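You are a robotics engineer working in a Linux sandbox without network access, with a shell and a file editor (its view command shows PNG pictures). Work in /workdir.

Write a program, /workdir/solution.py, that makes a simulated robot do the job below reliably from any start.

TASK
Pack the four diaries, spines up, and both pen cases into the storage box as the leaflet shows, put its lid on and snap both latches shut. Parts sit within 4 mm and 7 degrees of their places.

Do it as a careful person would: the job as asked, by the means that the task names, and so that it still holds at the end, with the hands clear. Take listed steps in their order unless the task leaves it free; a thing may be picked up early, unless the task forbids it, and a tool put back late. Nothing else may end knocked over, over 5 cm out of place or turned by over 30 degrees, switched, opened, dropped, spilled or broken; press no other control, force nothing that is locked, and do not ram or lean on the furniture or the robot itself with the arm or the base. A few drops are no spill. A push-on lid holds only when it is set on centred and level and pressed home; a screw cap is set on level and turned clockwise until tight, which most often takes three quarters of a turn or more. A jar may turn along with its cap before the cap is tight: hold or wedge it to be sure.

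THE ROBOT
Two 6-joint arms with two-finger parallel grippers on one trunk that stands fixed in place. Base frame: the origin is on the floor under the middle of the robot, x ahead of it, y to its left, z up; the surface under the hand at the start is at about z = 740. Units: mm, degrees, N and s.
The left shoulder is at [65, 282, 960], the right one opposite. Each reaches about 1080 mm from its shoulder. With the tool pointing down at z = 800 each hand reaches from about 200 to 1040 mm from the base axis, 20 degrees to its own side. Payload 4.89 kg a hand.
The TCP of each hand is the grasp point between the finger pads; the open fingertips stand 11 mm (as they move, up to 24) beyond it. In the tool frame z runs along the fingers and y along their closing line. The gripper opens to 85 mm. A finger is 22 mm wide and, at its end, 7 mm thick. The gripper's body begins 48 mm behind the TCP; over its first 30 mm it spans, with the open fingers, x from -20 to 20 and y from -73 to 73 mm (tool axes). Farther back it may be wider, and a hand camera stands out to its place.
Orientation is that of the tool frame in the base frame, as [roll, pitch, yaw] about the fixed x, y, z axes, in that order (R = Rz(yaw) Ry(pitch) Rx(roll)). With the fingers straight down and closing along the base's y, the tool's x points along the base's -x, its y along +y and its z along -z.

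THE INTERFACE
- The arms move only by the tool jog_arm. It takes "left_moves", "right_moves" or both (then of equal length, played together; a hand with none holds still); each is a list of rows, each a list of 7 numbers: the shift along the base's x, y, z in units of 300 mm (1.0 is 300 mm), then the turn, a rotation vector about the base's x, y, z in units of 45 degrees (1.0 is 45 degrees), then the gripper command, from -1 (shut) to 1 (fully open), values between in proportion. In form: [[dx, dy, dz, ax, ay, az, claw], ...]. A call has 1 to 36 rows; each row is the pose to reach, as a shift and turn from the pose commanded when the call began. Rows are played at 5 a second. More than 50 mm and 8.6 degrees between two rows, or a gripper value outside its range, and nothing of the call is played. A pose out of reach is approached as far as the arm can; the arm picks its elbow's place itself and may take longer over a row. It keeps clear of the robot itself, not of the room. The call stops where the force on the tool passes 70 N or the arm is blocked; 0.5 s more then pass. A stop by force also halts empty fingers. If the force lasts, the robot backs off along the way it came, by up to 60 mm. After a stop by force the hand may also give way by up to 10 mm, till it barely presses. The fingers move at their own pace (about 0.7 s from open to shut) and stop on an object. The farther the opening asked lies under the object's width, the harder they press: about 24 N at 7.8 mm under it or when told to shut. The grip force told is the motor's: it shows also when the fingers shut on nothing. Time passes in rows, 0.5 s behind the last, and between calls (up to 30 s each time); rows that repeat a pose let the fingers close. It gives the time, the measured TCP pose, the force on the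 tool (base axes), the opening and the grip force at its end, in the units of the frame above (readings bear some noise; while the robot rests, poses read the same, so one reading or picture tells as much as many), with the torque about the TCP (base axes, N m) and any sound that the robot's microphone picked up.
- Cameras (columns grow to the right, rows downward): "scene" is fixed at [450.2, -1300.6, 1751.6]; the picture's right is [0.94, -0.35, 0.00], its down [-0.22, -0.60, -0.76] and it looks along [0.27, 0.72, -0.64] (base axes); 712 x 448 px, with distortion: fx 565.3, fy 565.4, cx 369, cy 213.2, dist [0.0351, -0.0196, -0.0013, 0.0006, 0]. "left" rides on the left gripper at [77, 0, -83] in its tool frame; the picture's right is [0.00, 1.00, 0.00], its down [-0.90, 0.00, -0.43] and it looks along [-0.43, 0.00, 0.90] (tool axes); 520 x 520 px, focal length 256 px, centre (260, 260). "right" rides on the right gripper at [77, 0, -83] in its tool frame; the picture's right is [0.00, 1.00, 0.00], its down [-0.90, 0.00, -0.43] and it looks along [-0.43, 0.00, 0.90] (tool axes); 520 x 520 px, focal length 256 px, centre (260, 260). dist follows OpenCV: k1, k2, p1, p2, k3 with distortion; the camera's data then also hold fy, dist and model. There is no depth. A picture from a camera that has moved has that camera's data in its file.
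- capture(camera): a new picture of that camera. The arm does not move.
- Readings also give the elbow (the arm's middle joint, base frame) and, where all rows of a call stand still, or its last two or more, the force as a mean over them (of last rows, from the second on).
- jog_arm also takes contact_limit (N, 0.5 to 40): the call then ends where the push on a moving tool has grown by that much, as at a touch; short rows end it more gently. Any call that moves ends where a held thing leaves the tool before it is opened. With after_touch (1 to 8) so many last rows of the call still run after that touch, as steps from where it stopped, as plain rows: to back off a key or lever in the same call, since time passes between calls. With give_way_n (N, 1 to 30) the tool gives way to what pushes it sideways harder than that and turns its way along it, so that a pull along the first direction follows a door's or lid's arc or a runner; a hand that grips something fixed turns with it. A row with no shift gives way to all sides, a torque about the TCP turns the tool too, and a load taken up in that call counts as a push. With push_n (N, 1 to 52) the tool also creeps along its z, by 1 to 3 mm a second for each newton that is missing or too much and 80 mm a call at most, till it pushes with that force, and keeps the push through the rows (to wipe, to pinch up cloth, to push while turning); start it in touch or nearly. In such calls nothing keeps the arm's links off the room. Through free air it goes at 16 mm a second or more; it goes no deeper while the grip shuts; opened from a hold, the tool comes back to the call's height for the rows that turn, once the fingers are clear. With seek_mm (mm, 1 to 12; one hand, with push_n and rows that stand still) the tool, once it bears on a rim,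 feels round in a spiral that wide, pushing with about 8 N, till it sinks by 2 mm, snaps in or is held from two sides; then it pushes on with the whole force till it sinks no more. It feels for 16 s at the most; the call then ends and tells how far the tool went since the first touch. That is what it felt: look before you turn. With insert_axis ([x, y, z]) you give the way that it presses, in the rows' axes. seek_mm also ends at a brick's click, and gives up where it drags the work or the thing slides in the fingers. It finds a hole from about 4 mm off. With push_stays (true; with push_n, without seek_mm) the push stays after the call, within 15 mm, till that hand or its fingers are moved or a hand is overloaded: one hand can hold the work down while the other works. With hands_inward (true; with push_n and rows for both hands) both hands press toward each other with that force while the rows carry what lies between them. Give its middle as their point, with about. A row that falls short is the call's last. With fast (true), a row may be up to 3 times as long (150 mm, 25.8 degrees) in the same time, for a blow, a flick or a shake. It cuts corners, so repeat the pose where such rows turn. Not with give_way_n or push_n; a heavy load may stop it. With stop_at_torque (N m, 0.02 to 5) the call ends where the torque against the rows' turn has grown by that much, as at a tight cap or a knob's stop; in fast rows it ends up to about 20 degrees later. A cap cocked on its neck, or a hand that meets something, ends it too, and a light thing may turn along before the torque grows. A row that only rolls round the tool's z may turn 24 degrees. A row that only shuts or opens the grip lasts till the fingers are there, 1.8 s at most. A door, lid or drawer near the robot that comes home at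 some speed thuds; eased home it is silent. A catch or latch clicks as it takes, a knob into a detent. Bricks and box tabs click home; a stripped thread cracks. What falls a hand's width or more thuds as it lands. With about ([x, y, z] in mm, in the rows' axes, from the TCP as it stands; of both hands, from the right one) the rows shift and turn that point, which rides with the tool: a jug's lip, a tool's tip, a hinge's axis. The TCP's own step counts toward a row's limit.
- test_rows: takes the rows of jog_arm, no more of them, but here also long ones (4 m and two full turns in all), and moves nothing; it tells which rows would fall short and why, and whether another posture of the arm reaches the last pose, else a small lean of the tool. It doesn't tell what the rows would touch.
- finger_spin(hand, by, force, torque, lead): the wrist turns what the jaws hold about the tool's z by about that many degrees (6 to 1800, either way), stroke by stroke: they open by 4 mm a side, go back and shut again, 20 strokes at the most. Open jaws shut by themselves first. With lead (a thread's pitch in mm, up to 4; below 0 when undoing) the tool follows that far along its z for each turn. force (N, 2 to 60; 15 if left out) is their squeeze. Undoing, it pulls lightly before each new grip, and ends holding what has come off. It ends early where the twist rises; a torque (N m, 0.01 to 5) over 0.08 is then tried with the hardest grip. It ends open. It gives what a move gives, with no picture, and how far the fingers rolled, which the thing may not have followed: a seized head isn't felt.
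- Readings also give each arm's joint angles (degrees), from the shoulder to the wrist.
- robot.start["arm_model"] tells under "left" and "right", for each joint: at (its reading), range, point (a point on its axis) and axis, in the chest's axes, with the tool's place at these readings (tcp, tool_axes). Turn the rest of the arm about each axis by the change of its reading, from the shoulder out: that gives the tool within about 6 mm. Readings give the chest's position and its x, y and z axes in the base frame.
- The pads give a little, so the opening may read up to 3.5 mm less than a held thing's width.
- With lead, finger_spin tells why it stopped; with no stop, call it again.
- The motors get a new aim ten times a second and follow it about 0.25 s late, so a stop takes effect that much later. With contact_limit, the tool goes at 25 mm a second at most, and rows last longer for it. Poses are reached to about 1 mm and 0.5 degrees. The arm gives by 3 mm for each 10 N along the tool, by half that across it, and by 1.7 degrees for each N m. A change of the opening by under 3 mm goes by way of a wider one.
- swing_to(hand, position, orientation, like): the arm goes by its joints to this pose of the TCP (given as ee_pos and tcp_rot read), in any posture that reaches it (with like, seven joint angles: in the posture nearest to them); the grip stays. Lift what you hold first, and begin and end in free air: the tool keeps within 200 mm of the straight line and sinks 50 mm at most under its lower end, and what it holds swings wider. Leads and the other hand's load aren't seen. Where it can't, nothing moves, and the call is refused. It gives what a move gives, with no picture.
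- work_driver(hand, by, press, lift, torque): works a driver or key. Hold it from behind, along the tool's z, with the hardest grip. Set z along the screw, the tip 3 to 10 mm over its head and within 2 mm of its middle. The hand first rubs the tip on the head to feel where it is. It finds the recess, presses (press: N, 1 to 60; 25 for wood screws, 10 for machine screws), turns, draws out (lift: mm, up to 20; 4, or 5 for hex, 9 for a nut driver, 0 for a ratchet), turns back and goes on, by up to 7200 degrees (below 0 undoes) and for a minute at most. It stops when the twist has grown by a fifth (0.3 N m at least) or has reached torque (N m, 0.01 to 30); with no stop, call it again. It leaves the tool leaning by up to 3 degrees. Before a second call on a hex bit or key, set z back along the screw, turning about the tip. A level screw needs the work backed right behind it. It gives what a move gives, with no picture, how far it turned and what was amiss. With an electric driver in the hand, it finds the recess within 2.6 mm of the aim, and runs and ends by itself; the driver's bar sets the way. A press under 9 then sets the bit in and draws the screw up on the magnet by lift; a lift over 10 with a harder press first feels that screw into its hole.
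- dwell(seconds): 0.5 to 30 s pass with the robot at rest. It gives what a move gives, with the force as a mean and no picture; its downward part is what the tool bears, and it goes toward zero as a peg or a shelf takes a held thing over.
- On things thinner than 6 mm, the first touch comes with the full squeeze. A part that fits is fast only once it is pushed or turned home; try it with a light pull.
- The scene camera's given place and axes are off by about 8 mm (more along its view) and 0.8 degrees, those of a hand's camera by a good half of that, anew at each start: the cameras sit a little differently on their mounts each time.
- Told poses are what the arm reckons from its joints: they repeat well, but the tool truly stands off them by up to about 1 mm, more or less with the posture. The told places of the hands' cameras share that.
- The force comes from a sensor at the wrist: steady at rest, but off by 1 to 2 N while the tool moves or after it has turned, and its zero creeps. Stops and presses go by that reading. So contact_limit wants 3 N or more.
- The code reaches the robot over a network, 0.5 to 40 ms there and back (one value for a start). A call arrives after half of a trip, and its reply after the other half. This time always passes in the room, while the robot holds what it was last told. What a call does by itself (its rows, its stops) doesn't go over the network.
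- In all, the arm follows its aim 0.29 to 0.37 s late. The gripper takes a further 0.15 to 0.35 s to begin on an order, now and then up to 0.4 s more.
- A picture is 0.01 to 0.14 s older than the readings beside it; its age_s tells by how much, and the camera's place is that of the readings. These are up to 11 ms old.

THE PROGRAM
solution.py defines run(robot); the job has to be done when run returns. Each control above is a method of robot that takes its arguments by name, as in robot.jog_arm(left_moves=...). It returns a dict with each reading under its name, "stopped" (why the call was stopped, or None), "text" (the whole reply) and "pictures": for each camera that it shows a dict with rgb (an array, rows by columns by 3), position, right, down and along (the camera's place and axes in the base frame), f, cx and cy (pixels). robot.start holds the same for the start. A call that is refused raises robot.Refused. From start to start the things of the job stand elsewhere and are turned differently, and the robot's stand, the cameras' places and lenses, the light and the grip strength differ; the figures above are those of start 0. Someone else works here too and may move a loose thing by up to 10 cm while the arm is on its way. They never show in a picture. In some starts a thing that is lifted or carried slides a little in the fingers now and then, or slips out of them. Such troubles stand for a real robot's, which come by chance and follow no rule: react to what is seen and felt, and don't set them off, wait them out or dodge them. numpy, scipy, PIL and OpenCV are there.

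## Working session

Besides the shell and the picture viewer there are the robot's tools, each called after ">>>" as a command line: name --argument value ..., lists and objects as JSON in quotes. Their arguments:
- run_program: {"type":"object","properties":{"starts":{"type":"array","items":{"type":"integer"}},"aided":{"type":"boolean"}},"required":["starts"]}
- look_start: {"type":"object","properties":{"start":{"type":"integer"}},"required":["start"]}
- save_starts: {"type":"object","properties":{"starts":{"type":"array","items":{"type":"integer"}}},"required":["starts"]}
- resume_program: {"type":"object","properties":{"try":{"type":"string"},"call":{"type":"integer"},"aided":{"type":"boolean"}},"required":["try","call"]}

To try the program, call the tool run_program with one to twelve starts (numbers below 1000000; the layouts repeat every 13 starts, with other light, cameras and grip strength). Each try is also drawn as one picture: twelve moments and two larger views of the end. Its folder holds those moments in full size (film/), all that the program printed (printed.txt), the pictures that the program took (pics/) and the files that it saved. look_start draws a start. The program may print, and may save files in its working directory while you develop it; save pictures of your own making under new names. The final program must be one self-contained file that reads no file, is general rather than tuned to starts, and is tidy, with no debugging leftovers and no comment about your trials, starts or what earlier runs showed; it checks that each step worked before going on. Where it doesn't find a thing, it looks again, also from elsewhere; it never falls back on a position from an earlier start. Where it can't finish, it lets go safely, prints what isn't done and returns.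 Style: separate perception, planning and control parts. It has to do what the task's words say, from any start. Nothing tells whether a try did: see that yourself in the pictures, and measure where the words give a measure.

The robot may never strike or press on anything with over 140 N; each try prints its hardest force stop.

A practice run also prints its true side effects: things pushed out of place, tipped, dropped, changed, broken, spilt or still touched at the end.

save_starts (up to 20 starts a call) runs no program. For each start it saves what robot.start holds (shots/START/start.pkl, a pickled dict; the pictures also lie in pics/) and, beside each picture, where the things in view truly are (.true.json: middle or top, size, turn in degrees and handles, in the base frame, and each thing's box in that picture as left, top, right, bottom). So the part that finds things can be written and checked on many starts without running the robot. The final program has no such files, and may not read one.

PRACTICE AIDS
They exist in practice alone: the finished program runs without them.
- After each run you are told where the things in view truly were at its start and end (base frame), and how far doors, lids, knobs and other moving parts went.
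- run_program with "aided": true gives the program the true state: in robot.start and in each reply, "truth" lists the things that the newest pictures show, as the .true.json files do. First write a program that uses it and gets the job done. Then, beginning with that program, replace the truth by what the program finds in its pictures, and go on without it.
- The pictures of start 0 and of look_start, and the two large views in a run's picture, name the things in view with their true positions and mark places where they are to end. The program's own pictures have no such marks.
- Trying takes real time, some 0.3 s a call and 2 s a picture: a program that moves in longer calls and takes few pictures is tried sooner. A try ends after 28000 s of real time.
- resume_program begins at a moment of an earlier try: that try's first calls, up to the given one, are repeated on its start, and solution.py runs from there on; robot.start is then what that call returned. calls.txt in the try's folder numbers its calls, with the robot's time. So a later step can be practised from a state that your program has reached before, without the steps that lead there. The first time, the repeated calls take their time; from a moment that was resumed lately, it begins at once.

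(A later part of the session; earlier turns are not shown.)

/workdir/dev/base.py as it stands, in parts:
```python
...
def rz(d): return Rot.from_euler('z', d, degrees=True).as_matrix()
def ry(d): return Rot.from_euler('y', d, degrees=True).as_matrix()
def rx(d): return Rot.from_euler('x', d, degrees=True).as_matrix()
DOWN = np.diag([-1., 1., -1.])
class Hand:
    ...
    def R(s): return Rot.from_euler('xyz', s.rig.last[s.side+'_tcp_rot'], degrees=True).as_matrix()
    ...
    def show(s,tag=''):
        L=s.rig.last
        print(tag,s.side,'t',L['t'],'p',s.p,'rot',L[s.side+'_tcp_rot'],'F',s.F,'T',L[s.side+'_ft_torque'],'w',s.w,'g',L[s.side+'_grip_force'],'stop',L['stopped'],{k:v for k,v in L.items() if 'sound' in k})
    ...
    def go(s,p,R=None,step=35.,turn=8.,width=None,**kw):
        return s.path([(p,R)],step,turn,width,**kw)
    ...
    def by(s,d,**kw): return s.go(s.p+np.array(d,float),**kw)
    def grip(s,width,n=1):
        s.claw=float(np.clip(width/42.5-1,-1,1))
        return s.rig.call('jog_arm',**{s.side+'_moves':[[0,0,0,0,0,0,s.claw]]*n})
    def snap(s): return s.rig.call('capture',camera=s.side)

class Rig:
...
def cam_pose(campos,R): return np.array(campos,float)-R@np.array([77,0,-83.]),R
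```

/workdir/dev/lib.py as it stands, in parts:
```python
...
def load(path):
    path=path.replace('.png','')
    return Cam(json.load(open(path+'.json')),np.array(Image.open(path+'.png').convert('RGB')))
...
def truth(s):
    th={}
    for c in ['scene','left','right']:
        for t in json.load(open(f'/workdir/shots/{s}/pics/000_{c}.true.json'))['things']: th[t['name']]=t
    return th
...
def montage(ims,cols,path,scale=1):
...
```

View /tmp/m.png

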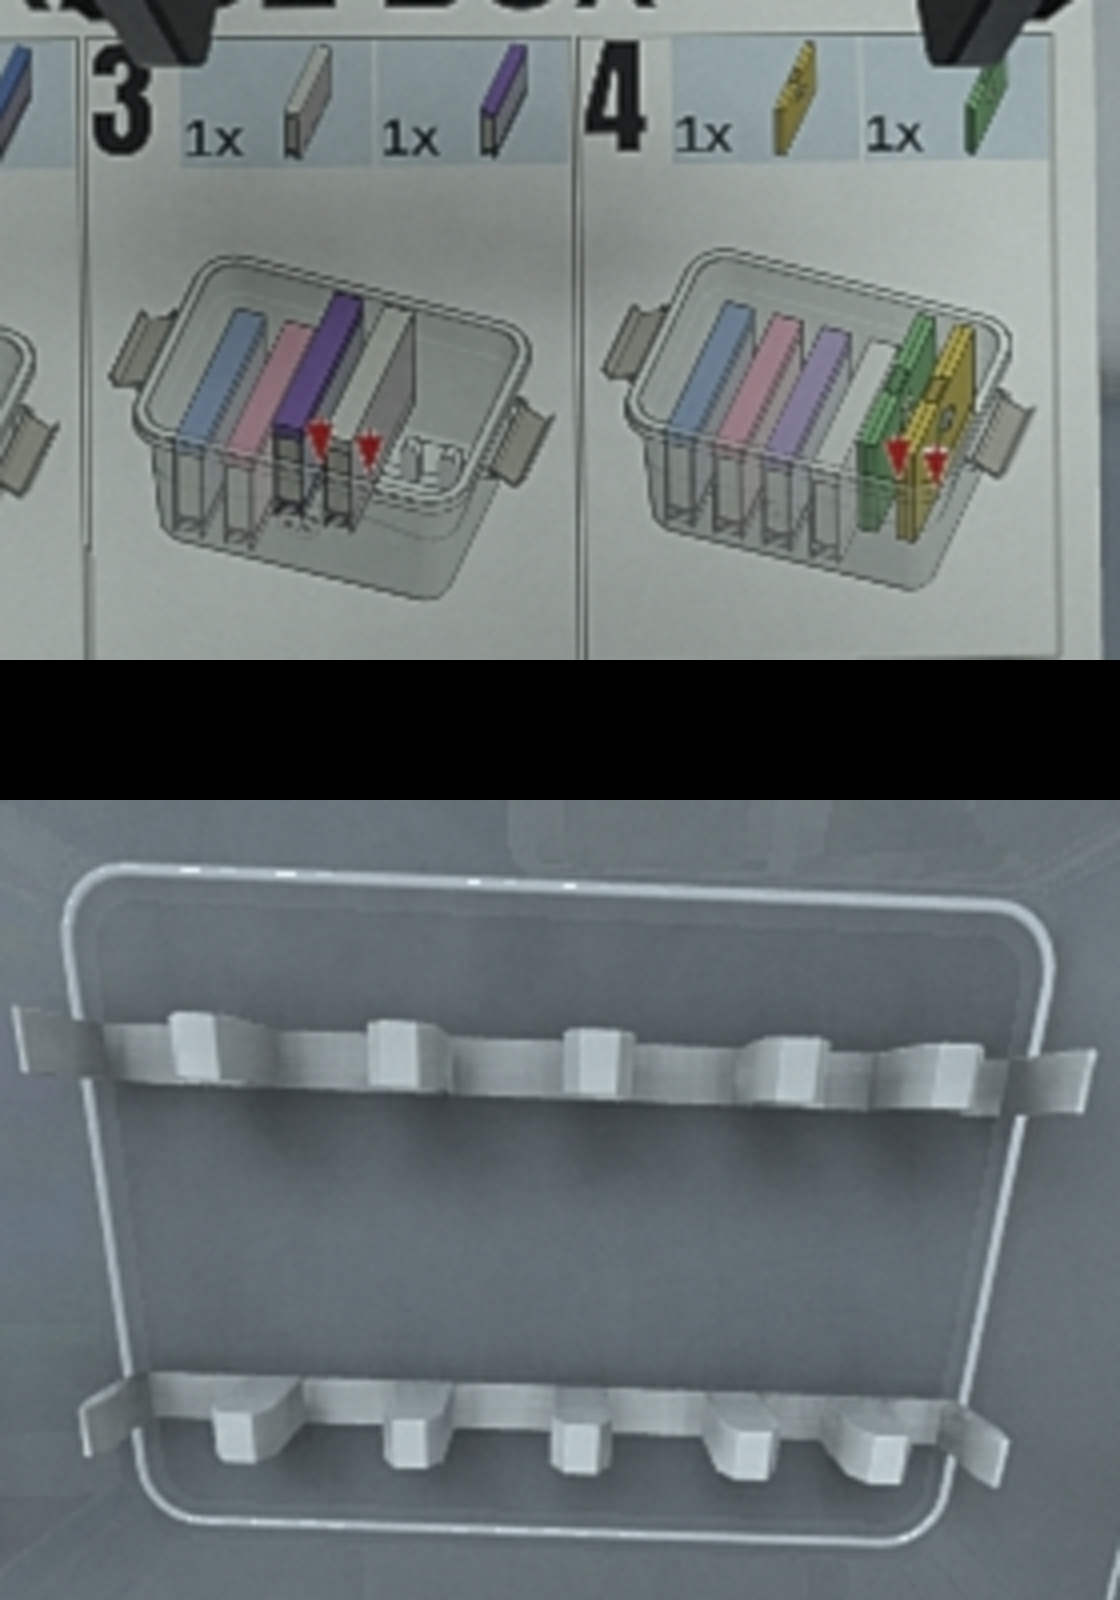

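```bash
cd /workdir/dev; cat > kin.py <<'E'
from lib import *
from base import rz,ry,rx,DOWN
import math
def ik(side,p,R):
    s=1 if side=='left' else -1
    z=R[:,2]; W=np.array(p)-242.1*z-np.array([60,420*s,960.])
    r=math.hypot(W[0],W[1]); az=math.atan2(W[1],W[0])+s*math.asin(134/r)
    f=np.array([math.cos(az),math.sin(az),0]); n=np.array([-f[1],f[0],0])
    a=np.cross(z,n); a/=np.linalg.norm(a)
    P=W-100*a; u,v=P@f,P[2]; d=math.hypot(u,v)
    c=(d*d-425**2-392**2)/(2*425*392); el=math.acos(np.clip(c,-1,1))
    q2=math.atan2(u,v)-math.atan2(392*math.sin(el),425+392*math.cos(el))
    pitch=math.atan2(-a[2],a@f); q5=q2+el-pitch
    q6=math.acos(np.clip(-s*(z@n),-1,1))
    q7=s*math.atan2(-(R[:,1]@a),-(R[:,0]@a))
    return np.degrees([-s*az,q2,0,el,q5,q6,q7]),817-d
if __name__=='__main__':
    E=lambda r:Rot.from_euler('xyz',r,degrees=True).as_matrix()
    print(ik('left',[545.9, 303.7, 1067.5],DOWN),ik('right',[597.6, -191.4, 1042.1],DOWN))
    print(ik('right',[599.7, -199.9, 1100.4],E([179.9, 39.7, 179.9])),[12.1, -1.6, 0.0, 115.9, 153.3, 97.7, 9.5])
    print(ik('right',[1022.7,-97.7,1022.5],E([179.7, 35.2, 179.6])))
    print(ik('right',[826.8,-329.4,1046.8],E([-179.7, -17.6, 179.8])))
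    print(ik('left',[821.5,41.4,1066.9],DOWN))
    slots={'blue diary':-105,'pink diary':-59,'purple diary':-13,'white diary':33,'green pen case':74,'yellow pen case':110}
    def tool(c,yaw,lean,off,dz=0):
        Rp=rz(yaw); return np.array([c[0],c[1],860+dz])+Rp@np.array([0,off,0]), Rp@rx(-lean)@rz(90)@DOWN
    for s in range(13):
        T=truth(s); b=T['ribbed storage box']; print('==',s,b['centre'],b['yaw'])
        for n,x in slots.items():
            c=T[n]['centre']; yaw=T[n]['yaw']; t=np.array(b['centre'])+rz(b['yaw'])@[x,0,0]
            out=[]
            for side in('left','right'):
                def best(fn):
                    for lean in sorted(range(-60,61,5),key=abs):
                        if fn(lean): return lean
                    return None
                pk=lambda l: ik(side,*tool(c,yaw,l,0,45))[1]>4
                pl=lambda l,f: ik(side,*tool(t,b['yaw']+f,l,0,45))[1]>4
                out.append(f"{side}: pick {best(pk)} place {best(lambda l:pl(l,0))} same {best(lambda l:pk(l) and pl(l,0))} flip {best(lambda l:pk(l) and pl(l,180))}".ljust(55))
            print(' ',n[:6].ljust(7),*out)
E
python3 kin.py
```

```text
(array([ -2.1,  -0.5,   0. , 101.5, 101.1,  90. ,  -2.1]), 299.6753901910839) (array([  9.8,  11.9,   0. ,  91.6, 103.5,  90. ,   9.8]), 247.17577840504566)
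(array([ 12.1,  -1.7,   0. , 115.9, 153.3,  97.7,   9.5]), 382.73472907775454) [12.1, -1.6, 0.0, 115.9, 153.3, 97.7, 9.5]
(array([ 12.6,  75.6,   0. ,   0. , 110.1,  97.2,  10.7]), -0.0838201874008746)
(array([-2.9, 63.3,  0. ,  3.1, 48.9, 91.1, -2.6]), 0.30575658540044515)
(array([17.4, 64.7,  0. ,  0. , 64.7, 90. , 17.4]), -0.98850221570126)
== 0 [856.0, -67.0, 822.0] -8.0
  blue d  left: pick 0 place 0 same 0 flip 0                      right: pick 30 place 0 same 30 flip 30                 
  pink d  left: pick 0 place 0 same 0 flip 0                      right: pick None place 0 same None flip None           
  purple  left: pick 0 place 15 same 15 flip -15                  right: pick 10 place 0 same 10 flip 10                 
  white   left: pick 0 place 45 same None flip -45                right: pick None place 0 same None flip None           
  green   left: pick 0 place None same None flip None             right: pick None place -20 same None flip None         
  yellow  left: pick 0 place None same None flip None             right: pick 0 place -35 same None flip 35              
== 1 [835.0, -160.0, 822.0] 85.0
  blue d  left: pick 0 place 45 same 45 flip -45                  right: pick 25 place 0 same 25 flip 25                 
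  pink d  left: pick -50 place 30 same None flip -50              right: pick None place 0 same None flip None           
  purple  left: pick 0 place 25 same 25 flip -25                  right: pick 10 place 0 same 10 flip 10                 
  white   left: pick 0 place 15 same None flip -15                right: pick None place 0 same None flip None           
  green   left: pick 0 place 10 same 10 flip -10                  right: pick 50 place 0 same 50 flip None               
  yellow  left: pick 0 place 5 same 5 flip -5                     right: pick 0 place 0 same 0 flip 0                    
== 2 [773.0, -190.0, 822.0] -90.0
  blue d  left: pick 0 place 0 same 0 flip 0                      right: pick 0 place 0 same 0 flip 0                    
  pink d  left: pick -25 place 0 same -25 flip None               right: pick 40 place 0 same None flip 40               
  purple  left: pick 0 place -10 same -10 flip 10                 right: pick 0 place 0 same 0 flip 0                    
  white   left: pick 0 place -20 same -20 flip 20                 right: pick 25 place 0 same 25 flip 25                 
  green   left: pick 0 place -30 same -30 flip 30                 right: pick 10 place 0 same 10 flip 10                 
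  yellow  left: pick 0 place -45 same -45 flip 45                 right: pick 0 place 0 same 0 flip 0                    
== 3 [811.0, -331.0, 822.0] 88.0
  blue d  left: pick 0 place None same None flip None             right: pick 0 place 0 same 0 flip 0                    
  pink d  left: pick -30 place None same None flip None           right: pick None place 0 same None flip None           
  purple  left: pick 0 place None same None flip None             right: pick 0 place 0 same 0 flip 0                    
  white   left: pick -10 place None same None flip None           right: pick 15 place 0 same 15 flip 15                 
  green   left: pick 0 place 40 same None flip -40                right: pick 0 place 0 same 0 flip 0                    
  yellow  left: pick 0 place 30 same 30 flip -30                  right: pick 0 place 0 same 0 flip 0                    
== 4 [791.0, -246.0, 822.0] -95.0
  blue d  left: pick 0 place -10 same -10 flip 10                 right: pick 0 place 0 same 0 flip 0                    
  pink d  left: pick -30 place -15 same -30 flip None             right: pick None place 0 same None flip None           
  purple  left: pick 0 place -25 same -25 flip 25                 right: pick 0 place 0 same 0 flip 0                    
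  white   left: pick 0 place -40 same -40 flip None               right: pick 50 place 0 same None flip 50               
  green   left: pick 0 place None same None flip None             right: pick 20 place 0 same 20 flip 20                 
  yellow  left: pick 0 place None same None flip None             right: pick 0 place 0 same 0 flip 0                    
== 5 [803.0, -203.0, 822.0] -103.0
  blue d  left: pick 0 place -10 same -10 flip 10                 right: pick 0 place 0 same 0 flip 0                    
  pink d  left: pick 0 place -15 same -15 flip None               right: pick 55 place 0 same None flip 55               
  purple  left: pick 0 place -20 same -20 flip 20                 right: pick 0 place 0 same 0 flip 0                    
  white   left: pick 0 place -25 same -25 flip 25                 right: pick 30 place 0 same 30 flip 30                 
  green   left: pick 0 place -30 same -30 flip 30                 right: pick 15 place 0 same 15 flip 15                 
  yellow  left: pick 0 place -40 same -40 flip 40                 right: pick 0 place 0 same 0 flip 0                    
== 6 [826.0, -146.0, 822.0] 100.0
  blue d  left: pick 0 place None same None flip None             right: pick 30 place 0 same 30 flip None               
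  pink d  left: pick None place 40 same None flip None            right: pick None place 0 same None flip None           
  purple  left: pick 0 place 25 same 25 flip -25                  right: pick 15 place 0 same 15 flip 15                 
  white   left: pick 0 place 10 same 10 flip -10                  right: pick None place 0 same None flip None           
  green   left: pick 0 place 0 same 0 flip 0                      right: pick 40 place 0 same 40 flip None               
  yellow  left: pick 0 place 0 same 0 flip 0                      right: pick 5 place 0 same 5 flip 5                    
== 7 [887.0, -154.0, 822.0] 102.0
  blue d  left: pick 0 place None same None flip None             right: pick 25 place 0 same 25 flip None               
  pink d  left: pick 0 place None same None flip None             right: pick None place 0 same None flip None           
  purple  left: pick 0 place 55 same 55 flip -55                  right: pick 0 place 0 same 0 flip 0                    
  white   left: pick 0 place 30 same None flip -30                right: pick None place 0 same None flip None           
  green   left: pick 0 place 20 same 20 flip -20                  right: pick None place 0 same None flip None           
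  yellow  left: pick 0 place 10 same 10 flip -10                  right: pick 0 place 0 same 0 flip 0                    
== 8 [834.0, -187.0, 822.0] 168.0
  blue d  left: pick 0 place None same None flip None             right: pick 25 place 5 same 25 flip None               
  pink d  left: pick 0 place None same None flip None             right: pick 55 place 0 same 55 flip None               
  purple  left: pick 0 place None same None flip None             right: pick 15 place 0 same 15 flip 15                 
  white   left: pick 0 place -30 same -30 flip 30                 right: pick 40 place 0 same 40 flip 40                 
  green   left: pick 0 place -10 same -10 flip 10                 right: pick 30 place 0 same 30 flip 30                 
  yellow  left: pick 0 place 0 same 0 flip 0                      right: pick 15 place 0 same 15 flip 15                 
== 9 [838.0, -192.0, 822.0] -68.0
  blue d  left: pick 0 place 0 same 0 flip 0                      right: pick 0 place 0 same 0 flip 0                    
  pink d  left: pick -10 place -20 same -20 flip None             right: pick None place 0 same None flip None           
  purple  left: pick 0 place -45 same -45 flip 45                 right: pick 0 place 0 same 0 flip 0                    
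  white   left: pick 0 place None same None flip None             right: pick None place 0 same None flip None           
  green   left: pick 0 place None same None flip None             right: pick 25 place 0 same None flip 25               
  yellow  left: pick 0 place None same None flip None             right: pick 0 place 0 same 0 flip 0                    
== 10 [796.0, -246.0, 822.0] 93.0
  blue d  left: pick 0 place None same None flip None             right: pick 0 place 0 same 0 flip 0                    
  pink d  left: pick None place None same None flip None          right: pick 30 place 0 same 30 flip 30                 
  purple  left: pick 0 place 40 same 40 flip -40                  right: pick 0 place 0 same 0 flip 0                    
  white   left: pick 0 place 25 same None flip -25                right: pick 15 place 0 same 15 flip 15                 
  green   left: pick 0 place 15 same 15 flip -15                  right: pick 10 place 0 same 10 flip 10                 
  yellow  left: pick 0 place 5 same 5 flip -5                     right: pick 0 place 0 same 0 flip 0                    
== 11 [836.0, -167.0, 822.0] -81.0
  blue d  left: pick 0 place 0 same 0 flip 0                      right: pick 10 place 0 same 10 flip 10                 
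  pink d  left: pick 0 place -10 same -10 flip 10                 right: pick 50 place 0 same None flip 50               
  purple  left: pick 0 place -25 same -25 flip 25                 right: pick 5 place 0 same 5 flip 5                    
  white   left: pick 0 place -40 same -40 flip 40                 right: pick 30 place 0 same None flip 30               
  green   left: pick 0 place None same None flip None             right: pick 20 place 0 same None flip 20               
  yellow  left: pick 0 place None same None flip None             right: pick 0 place 0 same 0 flip 0                    
== 12 [852.0, -243.0, 822.0] -168.0
  blue d  left: pick 0 place None same None flip None             right: pick 0 place None same None flip None           
  pink d  left: pick 0 place None same None flip None             right: pick None place 0 same None flip None           
  purple  left: pick 0 place -50 same -50 flip 50                 right: pick 0 place 0 same 0 flip 0                    
  white   left: pick 0 place -35 same -35 flip None               right: pick 30 place 0 same 30 flip 30                 
  green   left: pick 0 place -25 same -25 flip 25                 right: pick 10 place 0 same 10 flip 10                 
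  yellow  left: pick 0 place -20 same -20 flip 20                 right: pick 0 place 0 same 0 flip 0                    
```

```bash
cd /workdir/dev; cat >> base.py <<'E'
def look(campos,target,xhint):
    z=np.array(target,float)-campos; z/=np.linalg.norm(z); x=np.array(xhint,float); x-=z*(x@z); x/=np.linalg.norm(x)
    return cam_pose(campos,np.c_[x,np.cross(z,x),z])
E
cat > e2.py <<'E'
def run(robot):
    g=Rig(robot); r=g.Rr; l=g.L; log=[]
    def shot(h,tag):
        h.grip((h.claw+1)*42.5,2)
        a=h.snap(); h.show(tag); log.append((tag,h.side,h.p,h.R,a['pictures'][h.side]))
    l.go([560,330,1100])
    B=np.array([773,-190,0.])
    for yaw,z in((0,1130),(60,1100),(120,1160),(-60,1100),(-120,1160),(0,1020)):
        r.go(*cam_pose(B+[0,0,z]+rz(yaw)@[-25,0,0],rz(yaw)@DOWN)) if abs(yaw)!=60 or yaw>0 else (r.go(*cam_pose(B+[0,0,z],DOWN)),r.go(*cam_pose(B+[0,0,z]+rz(yaw)@[-25,0,0],rz(yaw)@DOWN)))
        shot(r,f'box{yaw}_{z}')
    r.go(*cam_pose([765,-370,1020],DOWN)); shot(r,'latchtop')
    r.go(*cam_pose([640,-375,1020],ry(-60)@DOWN))
    r.go(*cam_pose([620,-375,880],ry(-85)@DOWN)); shot(r,'latchside')
    r.go(*cam_pose([665,-400,880],ry(-85)@DOWN)); shot(r,'latchside2')
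    r.go(*cam_pose([560,-375,880],ry(-85)@DOWN))
    r.go(*cam_pose([540,-190,850],ry(-80)@DOWN)); shot(r,'boxside')
    r.go(*cam_pose([560,-560,900],ry(-70)@DOWN))
    r.go(*look([720,-450,810],[909,-576,750],[0,0,-1])); shot(r,'lidside')
    r.go(*cam_pose([780,-576,1060],ry(-15)@DOWN)); shot(r,'lidtop')
    r.go(*cam_pose([860,-590,900],rz(25)@ry(-15)@DOWN)); shot(r,'lidtop2')
    r.go(*look([850,-460,930],[909,-576,750],[0,0,-1])); shot(r,'lidtop3')
    r.go([560,-300,1100],DOWN)
    for yaw,z in((0,1120),(70,1100),(-80,1120)):
        l.go(*cam_pose(np.array([740,120,z])+rz(yaw)@[-25,0,0],rz(yaw)@DOWN)); shot(l,f'rack{yaw}')
    l.go(*cam_pose([560,250,1050],ry(-30)@DOWN))
    l.go(*look([560,260,860],[700,130,790],[0,0,-1])); shot(l,'rackside')
    l.go(*look([560,330,900],[700,130,790],[0,0,-1]))
    l.go(*look([760,310,900],[770,190,770],[0,0,-1])); shot(l,'rackside2')
    l.by([0,0,150])
    l.go(*look([500,70,1000],[500,-100,1000],[0,0,-1]))
    r.go([500,-100,960],rz(90)@DOWN); shot(l,'grip85')
    for w in (45,30,0):
        r.grip(w); r.show(); shot(l,f'grip{w}')
    r.go([500,-100,940],DOWN); r.show(); shot(l,'gripside')
    pickle.dump(log,open('log.pkl','wb'))
E
cat base.py e2.py > ../solution.py
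```

```text
(no output)
```

>>> run_program --starts '[2]' --aided true

```text
start 2: the program ran to its end; ended at 103 s after 82 calls; force stops 0; side effects: none; picture: runs/004_start2/film.png
truly, at the start (base frame, mm): ribbed storage box middle [773.0, -190.0, 822.0], turned -90.0 degrees; blue diary middle [773.0, 102.0, 812.0], turned 173.0 degrees; pink diary middle [921.0, 84.0, 812.0], turned 173.0 degrees; purple diary middle [721.0, 108.0, 812.0], turned 173.0 degrees; white diary middle [869.0, 91.0, 812.0], turned 173.0 degrees; green pen case middle [821.0, 96.0, 810.0], turned 173.0 degrees; yellow pen case middle [673.0, 114.0, 810.0], turned 173.0 degrees; handled box lid middle [909.0, -576.0, 760.0], turned -155.0 degrees; right ribbed box latch middle [775.0, -375.0, 876.0], turned to 120.0 degrees (shut 0.0, open 120.0); left ribbed box latch middle [772.0, -5.0, 876.0], turned to 120.0 degrees (shut 0.0, open 120.0); book rack middle [800.0, 99.0, 762.0], turned -7.0 degrees
truly, at the end (base frame, mm): ribbed storage box middle [773.0, -190.0, 822.0], turned -90.0 degrees; blue diary middle [773.0, 102.0, 812.0], turned 173.0 degrees; pink diary middle [921.0, 84.0, 812.0], turned 173.0 degrees; purple diary middle [721.0, 108.0, 812.0], turned 173.0 degrees; white diary middle [869.0, 91.0, 812.0], turned 173.0 degrees; green pen case middle [821.0, 96.0, 810.0], turned 173.0 degrees; yellow pen case middle [673.0, 114.0, 810.0], turned 173.0 degrees; handled box lid middle [909.0, -576.0, 760.0], turned -155.0 degrees; left ribbed box latch middle [772.0, -5.0, 876.0], turned to 120.0 degrees (shut 0.0, open 120.0); right ribbed box latch middle [775.0, -375.0, 876.0], turned to 120.0 degrees (shut 0.0, open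 120.0); book rack middle [800.0, 99.0, 762.0], turned -7.0 degrees
truly, parts that move: right ribbed box latch turns from 0 (shut) to 120 (open) degrees: 120 at the start, 120 to 120 on the way, 120 at the end; left ribbed box latch turns from 0 (shut) to 120 (open) degrees: 120 at the start, 120 to 120 on the way, 120 at the end
78.0] F [ 0.3 -1.2  5.4] T [0.02, 0.7, 0.23] w 85.2 g 0.1 stop None {}
lidside right t 46.1 p [ 803.2 -504.7  863.3] rot [179.5, 75.0, 145.6] F [ 0.3 -2.9  6.1] T [0.53, 0.7, 0.34] w 85.2 g 0.0 stop None {}
lidtop right t 49.6 p [ 876.5 -576.3  999.5] rot [179.9, 15.2, 180.0] F [ 0.3 -0.1  1.2] T [0.01, 0.08, 0.01] w 85.2 g 0.1 stop None {}
lidtop2 right t 52.5 p [ 946.1 -548.8  840. ] rot [179.9, 14.9, -155.2] F [-0.1  0.9  0.9] T [-0.14, -0.02, -0.02] w 85.2 g 0.0 stop None {}
lidtop3 right t 56.7 p [ 900.3 -559.7  908.1] rot [-179.8, 35.9, 117.4] F [ 0.9 -3.4  3.5] T [0.6, 0.28, 0.05] w 85.2 g 0.1 stop None {}
rack0 left t 63.9 p [ 792.   120.4 1037.4] rot [-180.0, 0.0, 180.0] F [-0.1 -0.5  0.2] T [0.07, -0.01, -0.02] w 85.2 g 0.0 stop None {}
rack70 left t 67.4 p [ 757.9  168.8 1017. ] rot [-179.9, -0.1, -110.2] F [-3.   2.6  0.3] T [-0.46, -0.47, 0.13] w 85.2 g 0.0 stop None {}
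rack-80 left t 72.9 p [ 749.    69.2 1036.8] rot [-180.0, 0.0, 100.2] F [ 3.3 -2.8  0.1] T [0.5, 0.52, -0.12] w 85.2 g 0.0 stop None {}
rackside left t 79.1 p [636.5 188.4 904. ] rot [179.9, 69.9, 137.2] F [ 1.7 -0.9 -2.6] T [-0.09, -0.17, -0.15] w 85.2 g 0.1 stop None {}
rackside2 left t 82.8 p [769.5 197.7 891.6] rot [179.9, 42.5, 94.6] F [ 2.2 -2.5 -1.8] T [0.23, 0.25, -0.33] w 85.2 g 0.1 stop None {}
grip85 left t 91.7 p [ 500.5  -13.2 1077.5] rot [114.1, 89.9, 23.9] F [ 0.3 -1.2 -2.7] T [-0.24, 0.01, -0.17] w 85.2 g 0.1 stop None {}
 right t 93.2 p [499.7 -99.8 960. ] rot [-180.0, -0.5, -89.8] F [-0.3  3.5 -0.5] T [-0.44, -0.1, 0.04] w 45.3 g 0.2 stop None {}
grip45 left t 94.2 p [ 500.5  -13.3 1077.5] rot [114.3, 89.9, 24.1] F [ 0.4 -1.3 -3. ] T [-0.28, 0.01, -0.18] w 85.2 g 0.1 stop None {}
 right t 95.7 p [499.7 -99.8 960. ] rot [-180.0, -0.5, -89.8] F [-0.5  3.5 -0.8] T [-0.44, -0.13, 0.03] w 30.3 g 0.1 stop None {}
grip30 left t 96.7 p [ 500.5  -13.3 1077.5] rot [114.1, 89.9, 23.9] F [ 0.3 -1.4 -3.1] T [-0.3, 0.0, -0.17] w 85.2 g 0.0 stop None {}
 right t 98.2 p [499.7 -99.8 960. ] rot [-180.0, -0.5, -89.8] F [-0.5  3.4 -0.9] T [-0.44, -0.13, 0.03] w 0.0 g 27.1 stop None {}
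grip0 left t 99.3 p [ 500.5  -13.3 1077.5] rot [114.9, 89.9, 24.7] F [ 0.3 -1.3 -2.8] T [-0.26, 0.0, -0.17] w 85.2 g 0.0 stop None {}
 right t 102.3 p [500.1 -99.7 939.9] rot [-179.7, 0.1, -179.8] F [0.5 0.1 0.1] T [-0.01, 0.08, -0.02] w 0.0 g 26.6 stop None {}
gripside left t 103.4 p [ 500.5  -13.3 1077.5] rot [114.0, 89.9, 23.7] F [ 0.3 -1.4 -3.2] T [-0.32, 0.01, -0.17] w 85.2 g 0.1 stop None {}
```

```bash
cd /workdir/dev; python3 - <<'E'
from lib import *
log=pickle.load(open('/workdir/runs/004_start2/log.pkl','rb'))
D={l[0]:l[4]['rgb'] for l in log}; print(list(D))
montage([D[k][:340] for k in ['box0_1130','box60_1100','box-120_1160','latchtop','latchside','latchside2','boxside','lidside','lidtop','lidtop2','lidtop3','rack0']],3,'/tmp/m.png')
montage([D[k][:340] for k in ['rack70','rack-80','rackside','rackside2','grip85','grip45','grip30','grip0','gripside']],3,'/tmp/m2.png')
E
```

```text
['box0_1130', 'box60_1100', 'box120_1160', 'box-60_1100', 'box-120_1160', 'box0_1020', 'latchtop', 'latchside', 'latchside2', 'boxside', 'lidside', 'lidtop', 'lidtop2', 'lidtop3', 'rack0', 'rack70', 'rack-80', 'rackside', 'rackside2', 'grip85', 'grip45', 'grip30', 'grip0', 'gripside']
```

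View /tmp/m.png

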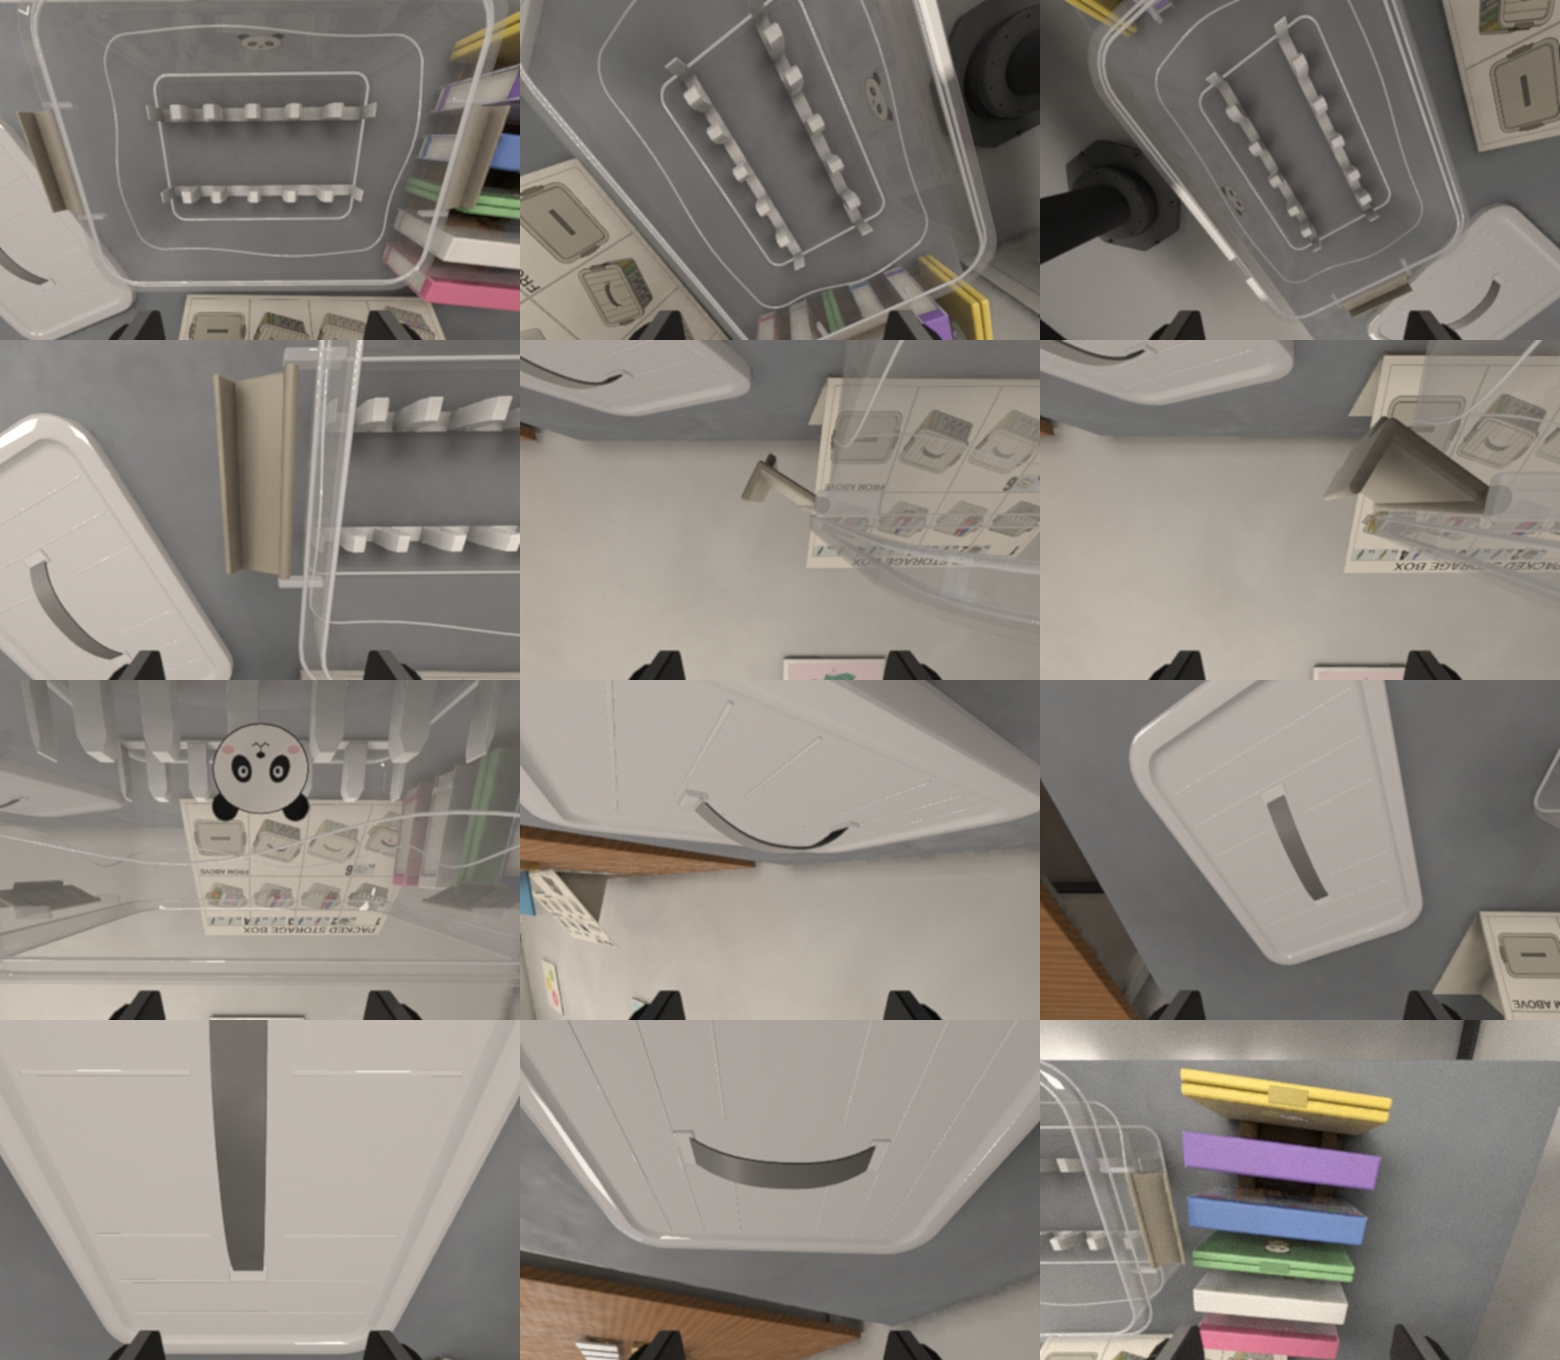

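View /tmp/m2.png

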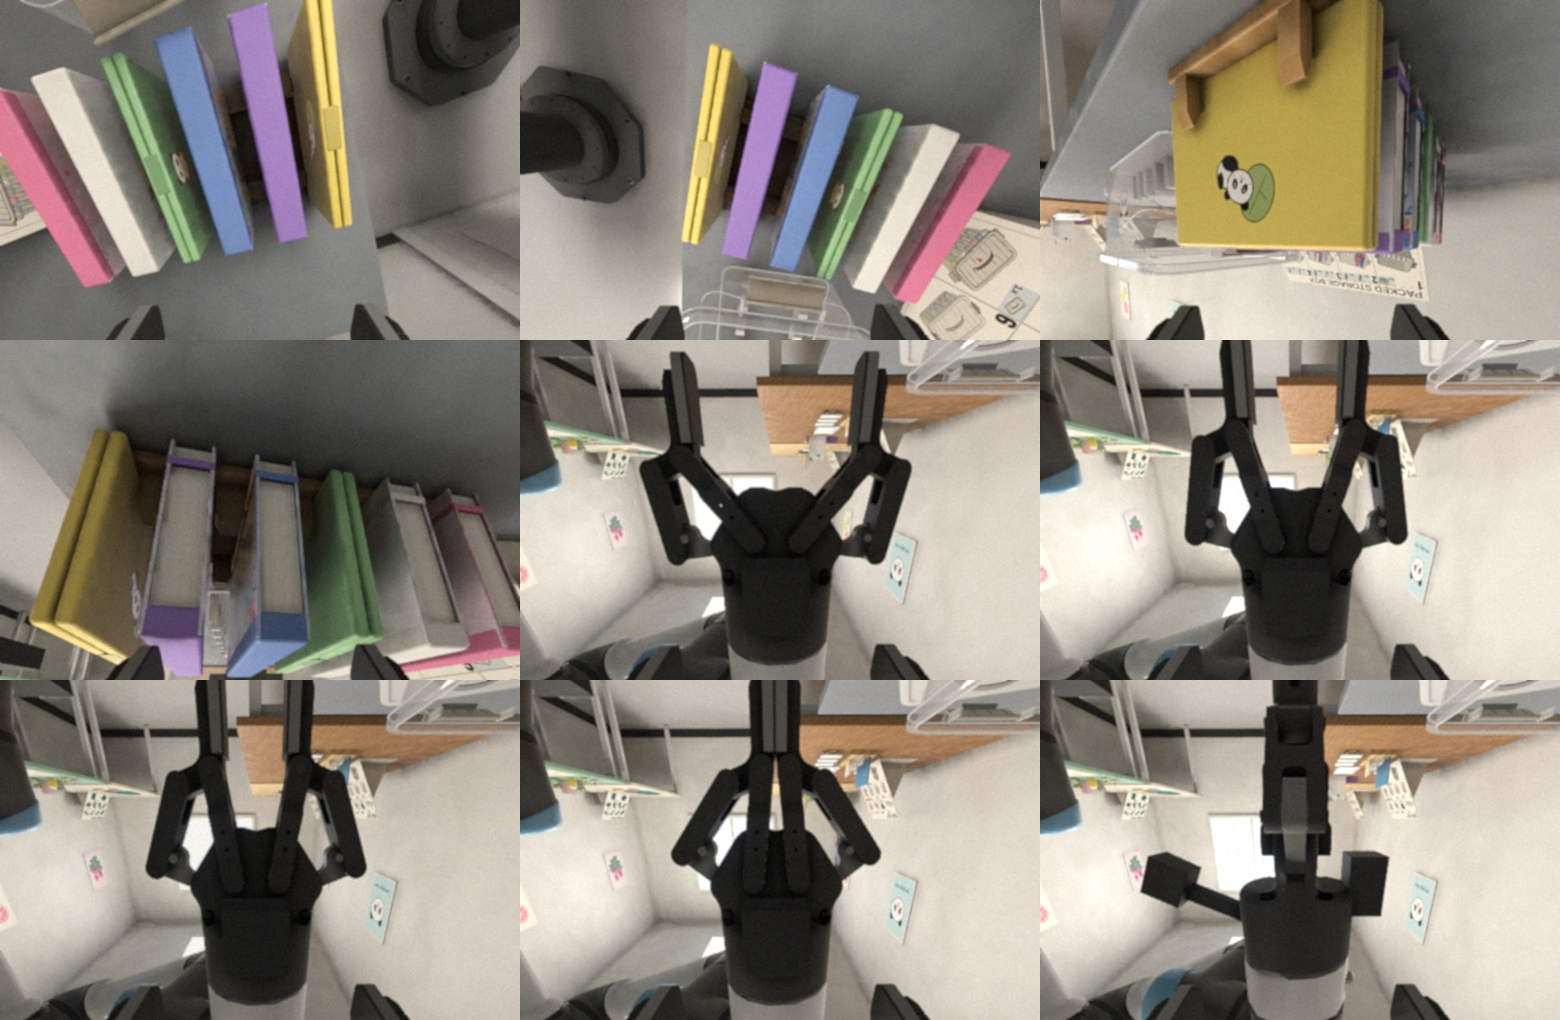

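```bash
cd /workdir/dev; cat > geo.py <<'E'
from lib import *
from base import rz
from scipy.optimize import least_squares
from scipy.ndimage import map_coordinates, gaussian_filter1d
np.set_printoptions(precision=2,suppress=True,linewidth=200)
def proj(d,he,P):
    R=np.array([d['right'],d['down'],d['along']]); q=((P-d['position'])@R.T-he[:3])@Rot.from_rotvec(np.radians(he[3:6])).as_matrix()
    f=d['f']+(he[6] if len(he)>6 else 0)
    return q[...,:2]/q[...,2:]*f+[d['cx']-.5,d['cy']-.5]
def rrect(a,b,r,z,n=(24,16,3)):
    P=[];T=[]
    for k,(sx,sy) in enumerate(((1,1),(-1,1),(-1,-1),(1,-1))):
        for t in (np.arange(n[2])+.5)/n[2]:
            an=(k+t)*np.pi/2; P.append([sx*(a-r)+r*np.cos(an),sy*(b-r)+r*np.sin(an),z]); T.append([-np.sin(an),np.cos(an),0])
    for s in(1,-1):
        for t in np.linspace(-1,1,n[0]): P.append([t*(a-r),s*b,z]); T.append([-s,0,0])
        for t in np.linspace(-1,1,n[1]): P.append([s*a,t*(b-r),z]); T.append([0,s,0])
    return np.array(P),np.array(T)
def world(pose,P): return P@rz(pose[2]).T+[pose[0],pose[1],0]
def measure(d,he,P,T,win,kind='ridge',sig=1.2):
    g=d['rgb'].astype(float).mean(2)
    u=proj(d,he,P); t=proj(d,he,P+T)-u; t/=np.linalg.norm(t,axis=1,keepdims=True); n=np.c_[-t[:,1],t[:,0]]
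    s=np.arange(-win-4,win+4.01,.25)
    pr=0
    for a in(-2,-1,0,1,2):
        xy=u[:,None]+n[:,None]*s[None,:,None]+a*t[:,None]; pr=pr+map_coordinates(g,[xy[...,1],xy[...,0]],order=1)/5
    r=-gaussian_filter1d(pr,sig*4,axis=1,order=2,truncate=6)*16 if kind=='ridge' else np.abs(gaussian_filter1d(pr,sig*4,axis=1,order=1))*4
    r[:,abs(s)>win]=-9; k=r.argmax(1); ok=(r.max(1)>1.5)&(abs(s[k])<win)&(u[:,0]>5)&(u[:,0]<515)&(u[:,1]>5)&(u[:,1]<303)
    return u+n*s[k][:,None],n,ok
def ortho(d,he,pose,z,xr,yr,res):
    X,Y=np.meshgrid(np.arange(*xr,res),np.arange(*yr,res)); u=proj(d,he,world(pose,np.dstack([X,Y,X*0+z]))).astype(np.float32)
    return cv2.remap(d['rgb'],u[...,0],u[...,1],cv2.INTER_CUBIC)
log=pickle.load(open('/workdir/runs/004_start2/log.pkl','rb')); D={l[0]:l[4] for l in log}
if __name__=='__main__':
    V=[D[k] for k in D if k.startswith('box') and k!='boxside']+[D['latchtop']]
    x=np.r_[np.zeros(7),773,-190,-89.6,130,85,15,742]
    for win in(12,8,6,4,3,2,2):
        P,T=rrect(*x[10:14]); M=[measure(d,x[:7],world(x[7:10],P),T@rz(x[9]).T,win) for d in V]
        def res(x):
            Pw=world(x[7:10],rrect(*x[10:14])[0])
            return np.concatenate([((proj(d,x[:7],Pw)-m)*n).sum(1)[ok] for d,(m,n,ok) in zip(V,M)]+[x[:3]/5*.3,x[3:6]/.5*.3,[x[6]/3*.3,(x[13]-742)/2*.3]])
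        o=least_squares(res,x,loss='cauchy',f_scale=win/8); x=o.x; print(win,x,np.median(abs(o.fun)),len(o.fun))
    np.save('/tmp/he2.npy',x)
    ims=[]
    for z in (742,745,778,782,786,790):
        im=np.mean([ortho(d,x[:7],x[7:10],z,(-150,150),(-100,100),.4) for d in V[:5]],0); ims.append(np.clip((im-70)*2,0,255).astype(np.uint8))
    montage(ims,2,'/tmp/m.png')
E
python3 geo.py
```

```text
12 [  -3.28    0.2     8.01    0.05    0.05    0.13    2.3   773.08 -192.17  -89.53  132.09   90.31   20.23  743.19] 0.10628616427291152 556
8 [  -2.61    0.31   10.01    0.01   -0.06    0.15   -0.11  773.06 -192.15  -89.58  132.49   90.65   18.52  742.99] 0.06983034204901728 587
6 [  -2.68    0.65    9.68    0.03   -0.06    0.16   -0.28  773.07 -192.17  -89.58  132.73   90.81   18.49  743.05] 0.037549013054360314 581
4 [  -2.63    0.6     9.97    0.05   -0.07    0.16   -0.19  773.09 -192.17  -89.58  132.73   90.8    18.39  742.68] 0.015205680765909309 581
3 [  -2.73    0.44   10.18    0.04   -0.05    0.17   -0.24  773.08 -192.16  -89.58  132.75   90.82   18.38  742.43] 0.011849282079811087 581
2 [  -2.65    0.4    10.38    0.05   -0.06    0.16   -0.18  773.08 -192.17  -89.58  132.72   90.79   18.4   742.22] 0.008645019826681125 580
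2 [  -2.71    0.36   10.37    0.04   -0.06    0.17   -0.21  773.08 -192.16  -89.58  132.74   90.79   18.41  742.25] 0.0073806571688637005 580
```

View /tmp/m.png

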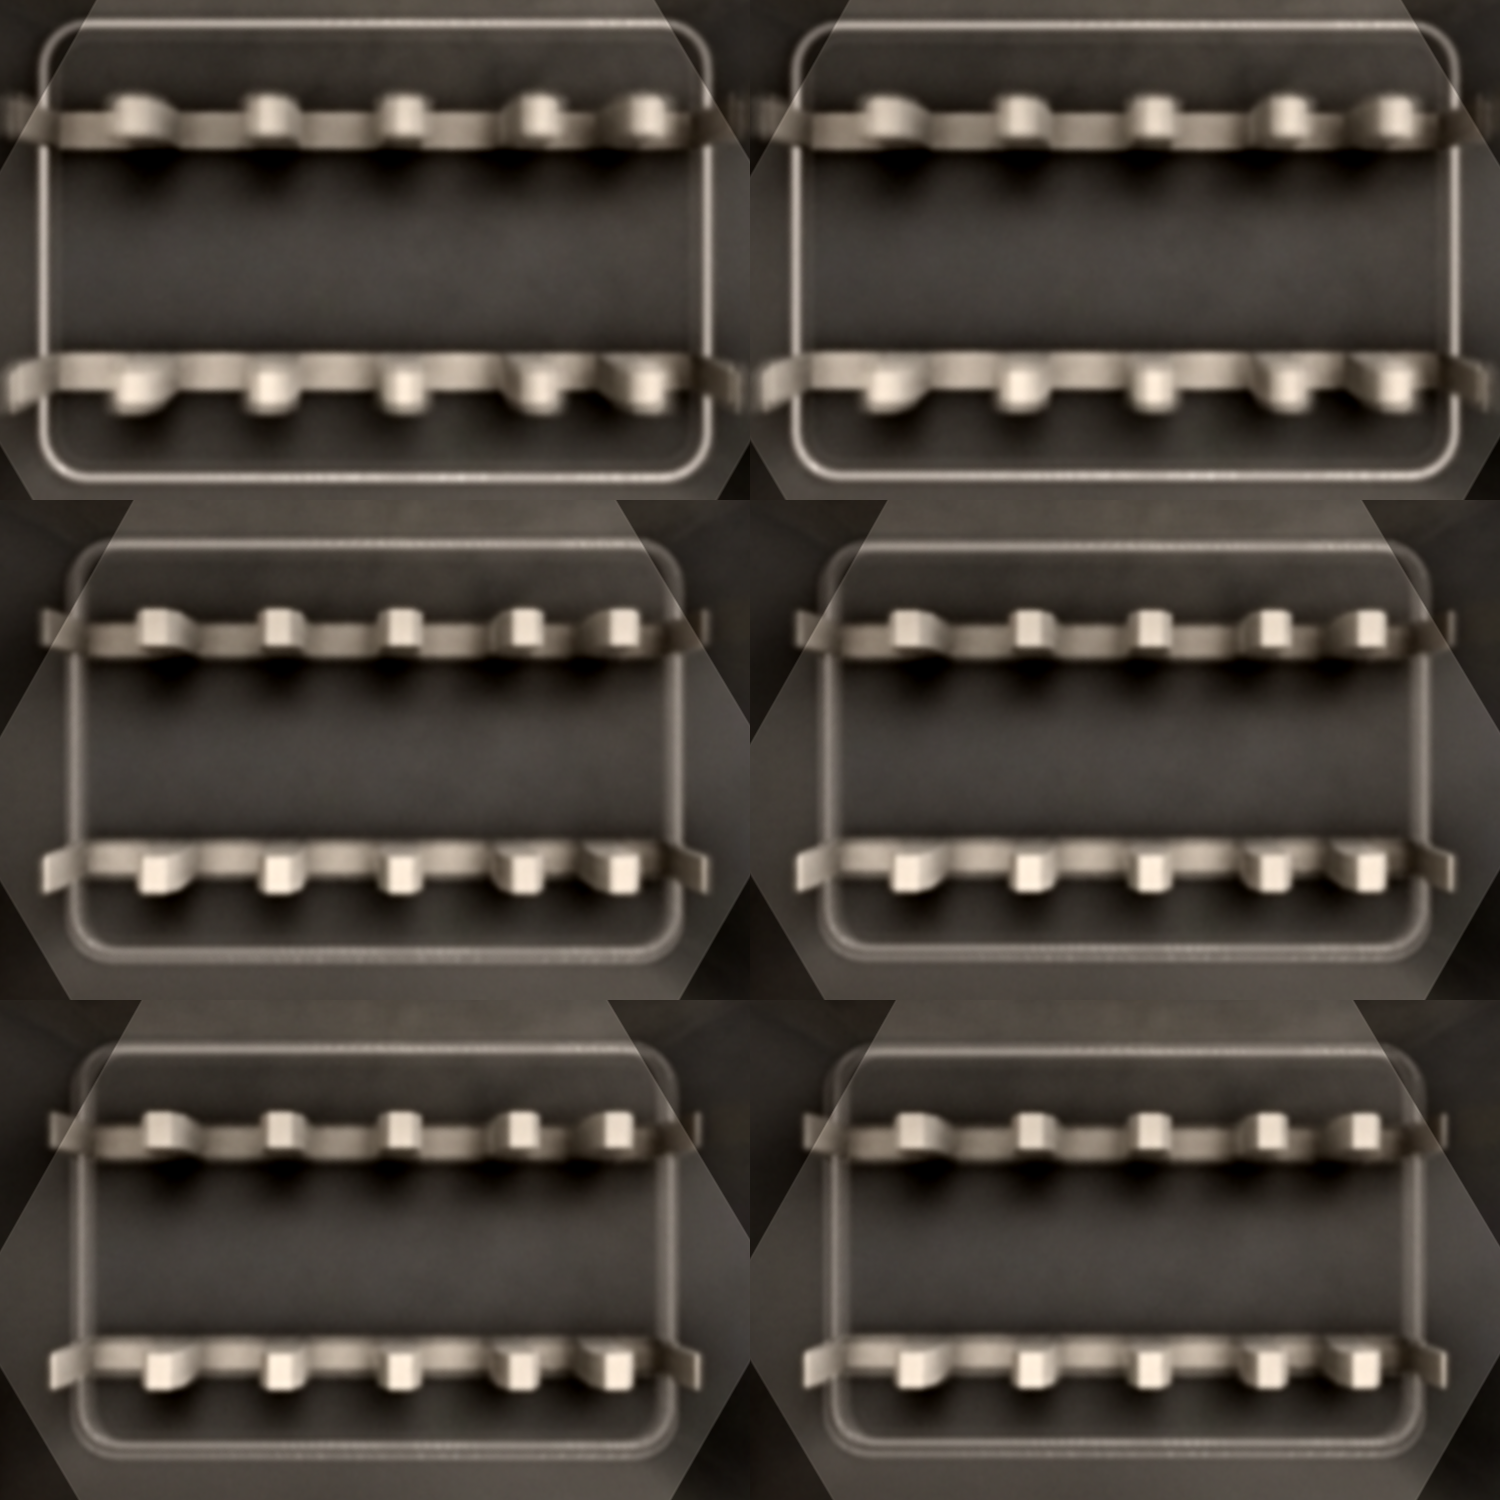

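```bash
cd /workdir/dev; cat > g2.py <<'E'
from geo import *
x=np.load('/tmp/he2.npy'); he=x[:7]; pose=x[7:10]
def plane(d,fn,ur,vr,res,grid=10,he=he,pose=pose,gain=(70,2)):
    U,Vv=np.meshgrid(np.arange(*ur,res),np.arange(*vr,res)[::-1]); u=proj(d,he,world(pose,np.dstack(fn(U,Vv)))).astype(np.float32)
    im=cv2.remap(d['rgb'],u[...,0],u[...,1],cv2.INTER_CUBIC); im=np.clip((im.astype(float)-gain[0])*gain[1],0,255).astype(np.uint8)
    for a in range(int(np.ceil(ur[0]/grid))*grid,ur[1],grid):
        for b in range(int(np.ceil(vr[0]/grid))*grid,vr[1],grid): cv2.circle(im,(int((a-ur[0])/res),int((vr[1]-b)/res)),1,(255,0,0),-1)
        cv2.putText(im,str(a),(int((a-ur[0])/res)-10,12),0,.35,(255,255,0))
    for b in range(int(np.ceil(vr[0]/grid))*grid,vr[1],grid): cv2.putText(im,str(b),(0,int((vr[1]-b)/res)+3),0,.35,(255,255,0))
    return im
if __name__=='__main__':
  ims=[plane(D['latchside'],lambda u,v:(u,u*0-42,v),(150,215),(858,905),.1),
  plane(D['latchside2'],lambda u,v:(u,u*0-42,v),(150,215),(858,905),.1),
  plane(D['latchtop'],lambda u,v:(v,u,u*0+884),(-65,65),(130,224),.2),
  plane(D['boxside'],lambda u,v:(u,u*0-56,v),(-140,-10),(735,829),.2),
  plane(D['boxside'],lambda u,v:(u,u*0-56,v),(15,145),(735,829),.2),
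  plane(D['boxside'],lambda u,v:(u,u*0-116,v),(-30,35),(863,910),.1)]
  montage(ims,2,'/tmp/m.png')
E
python3 g2.py
```

```text
(no output)
```

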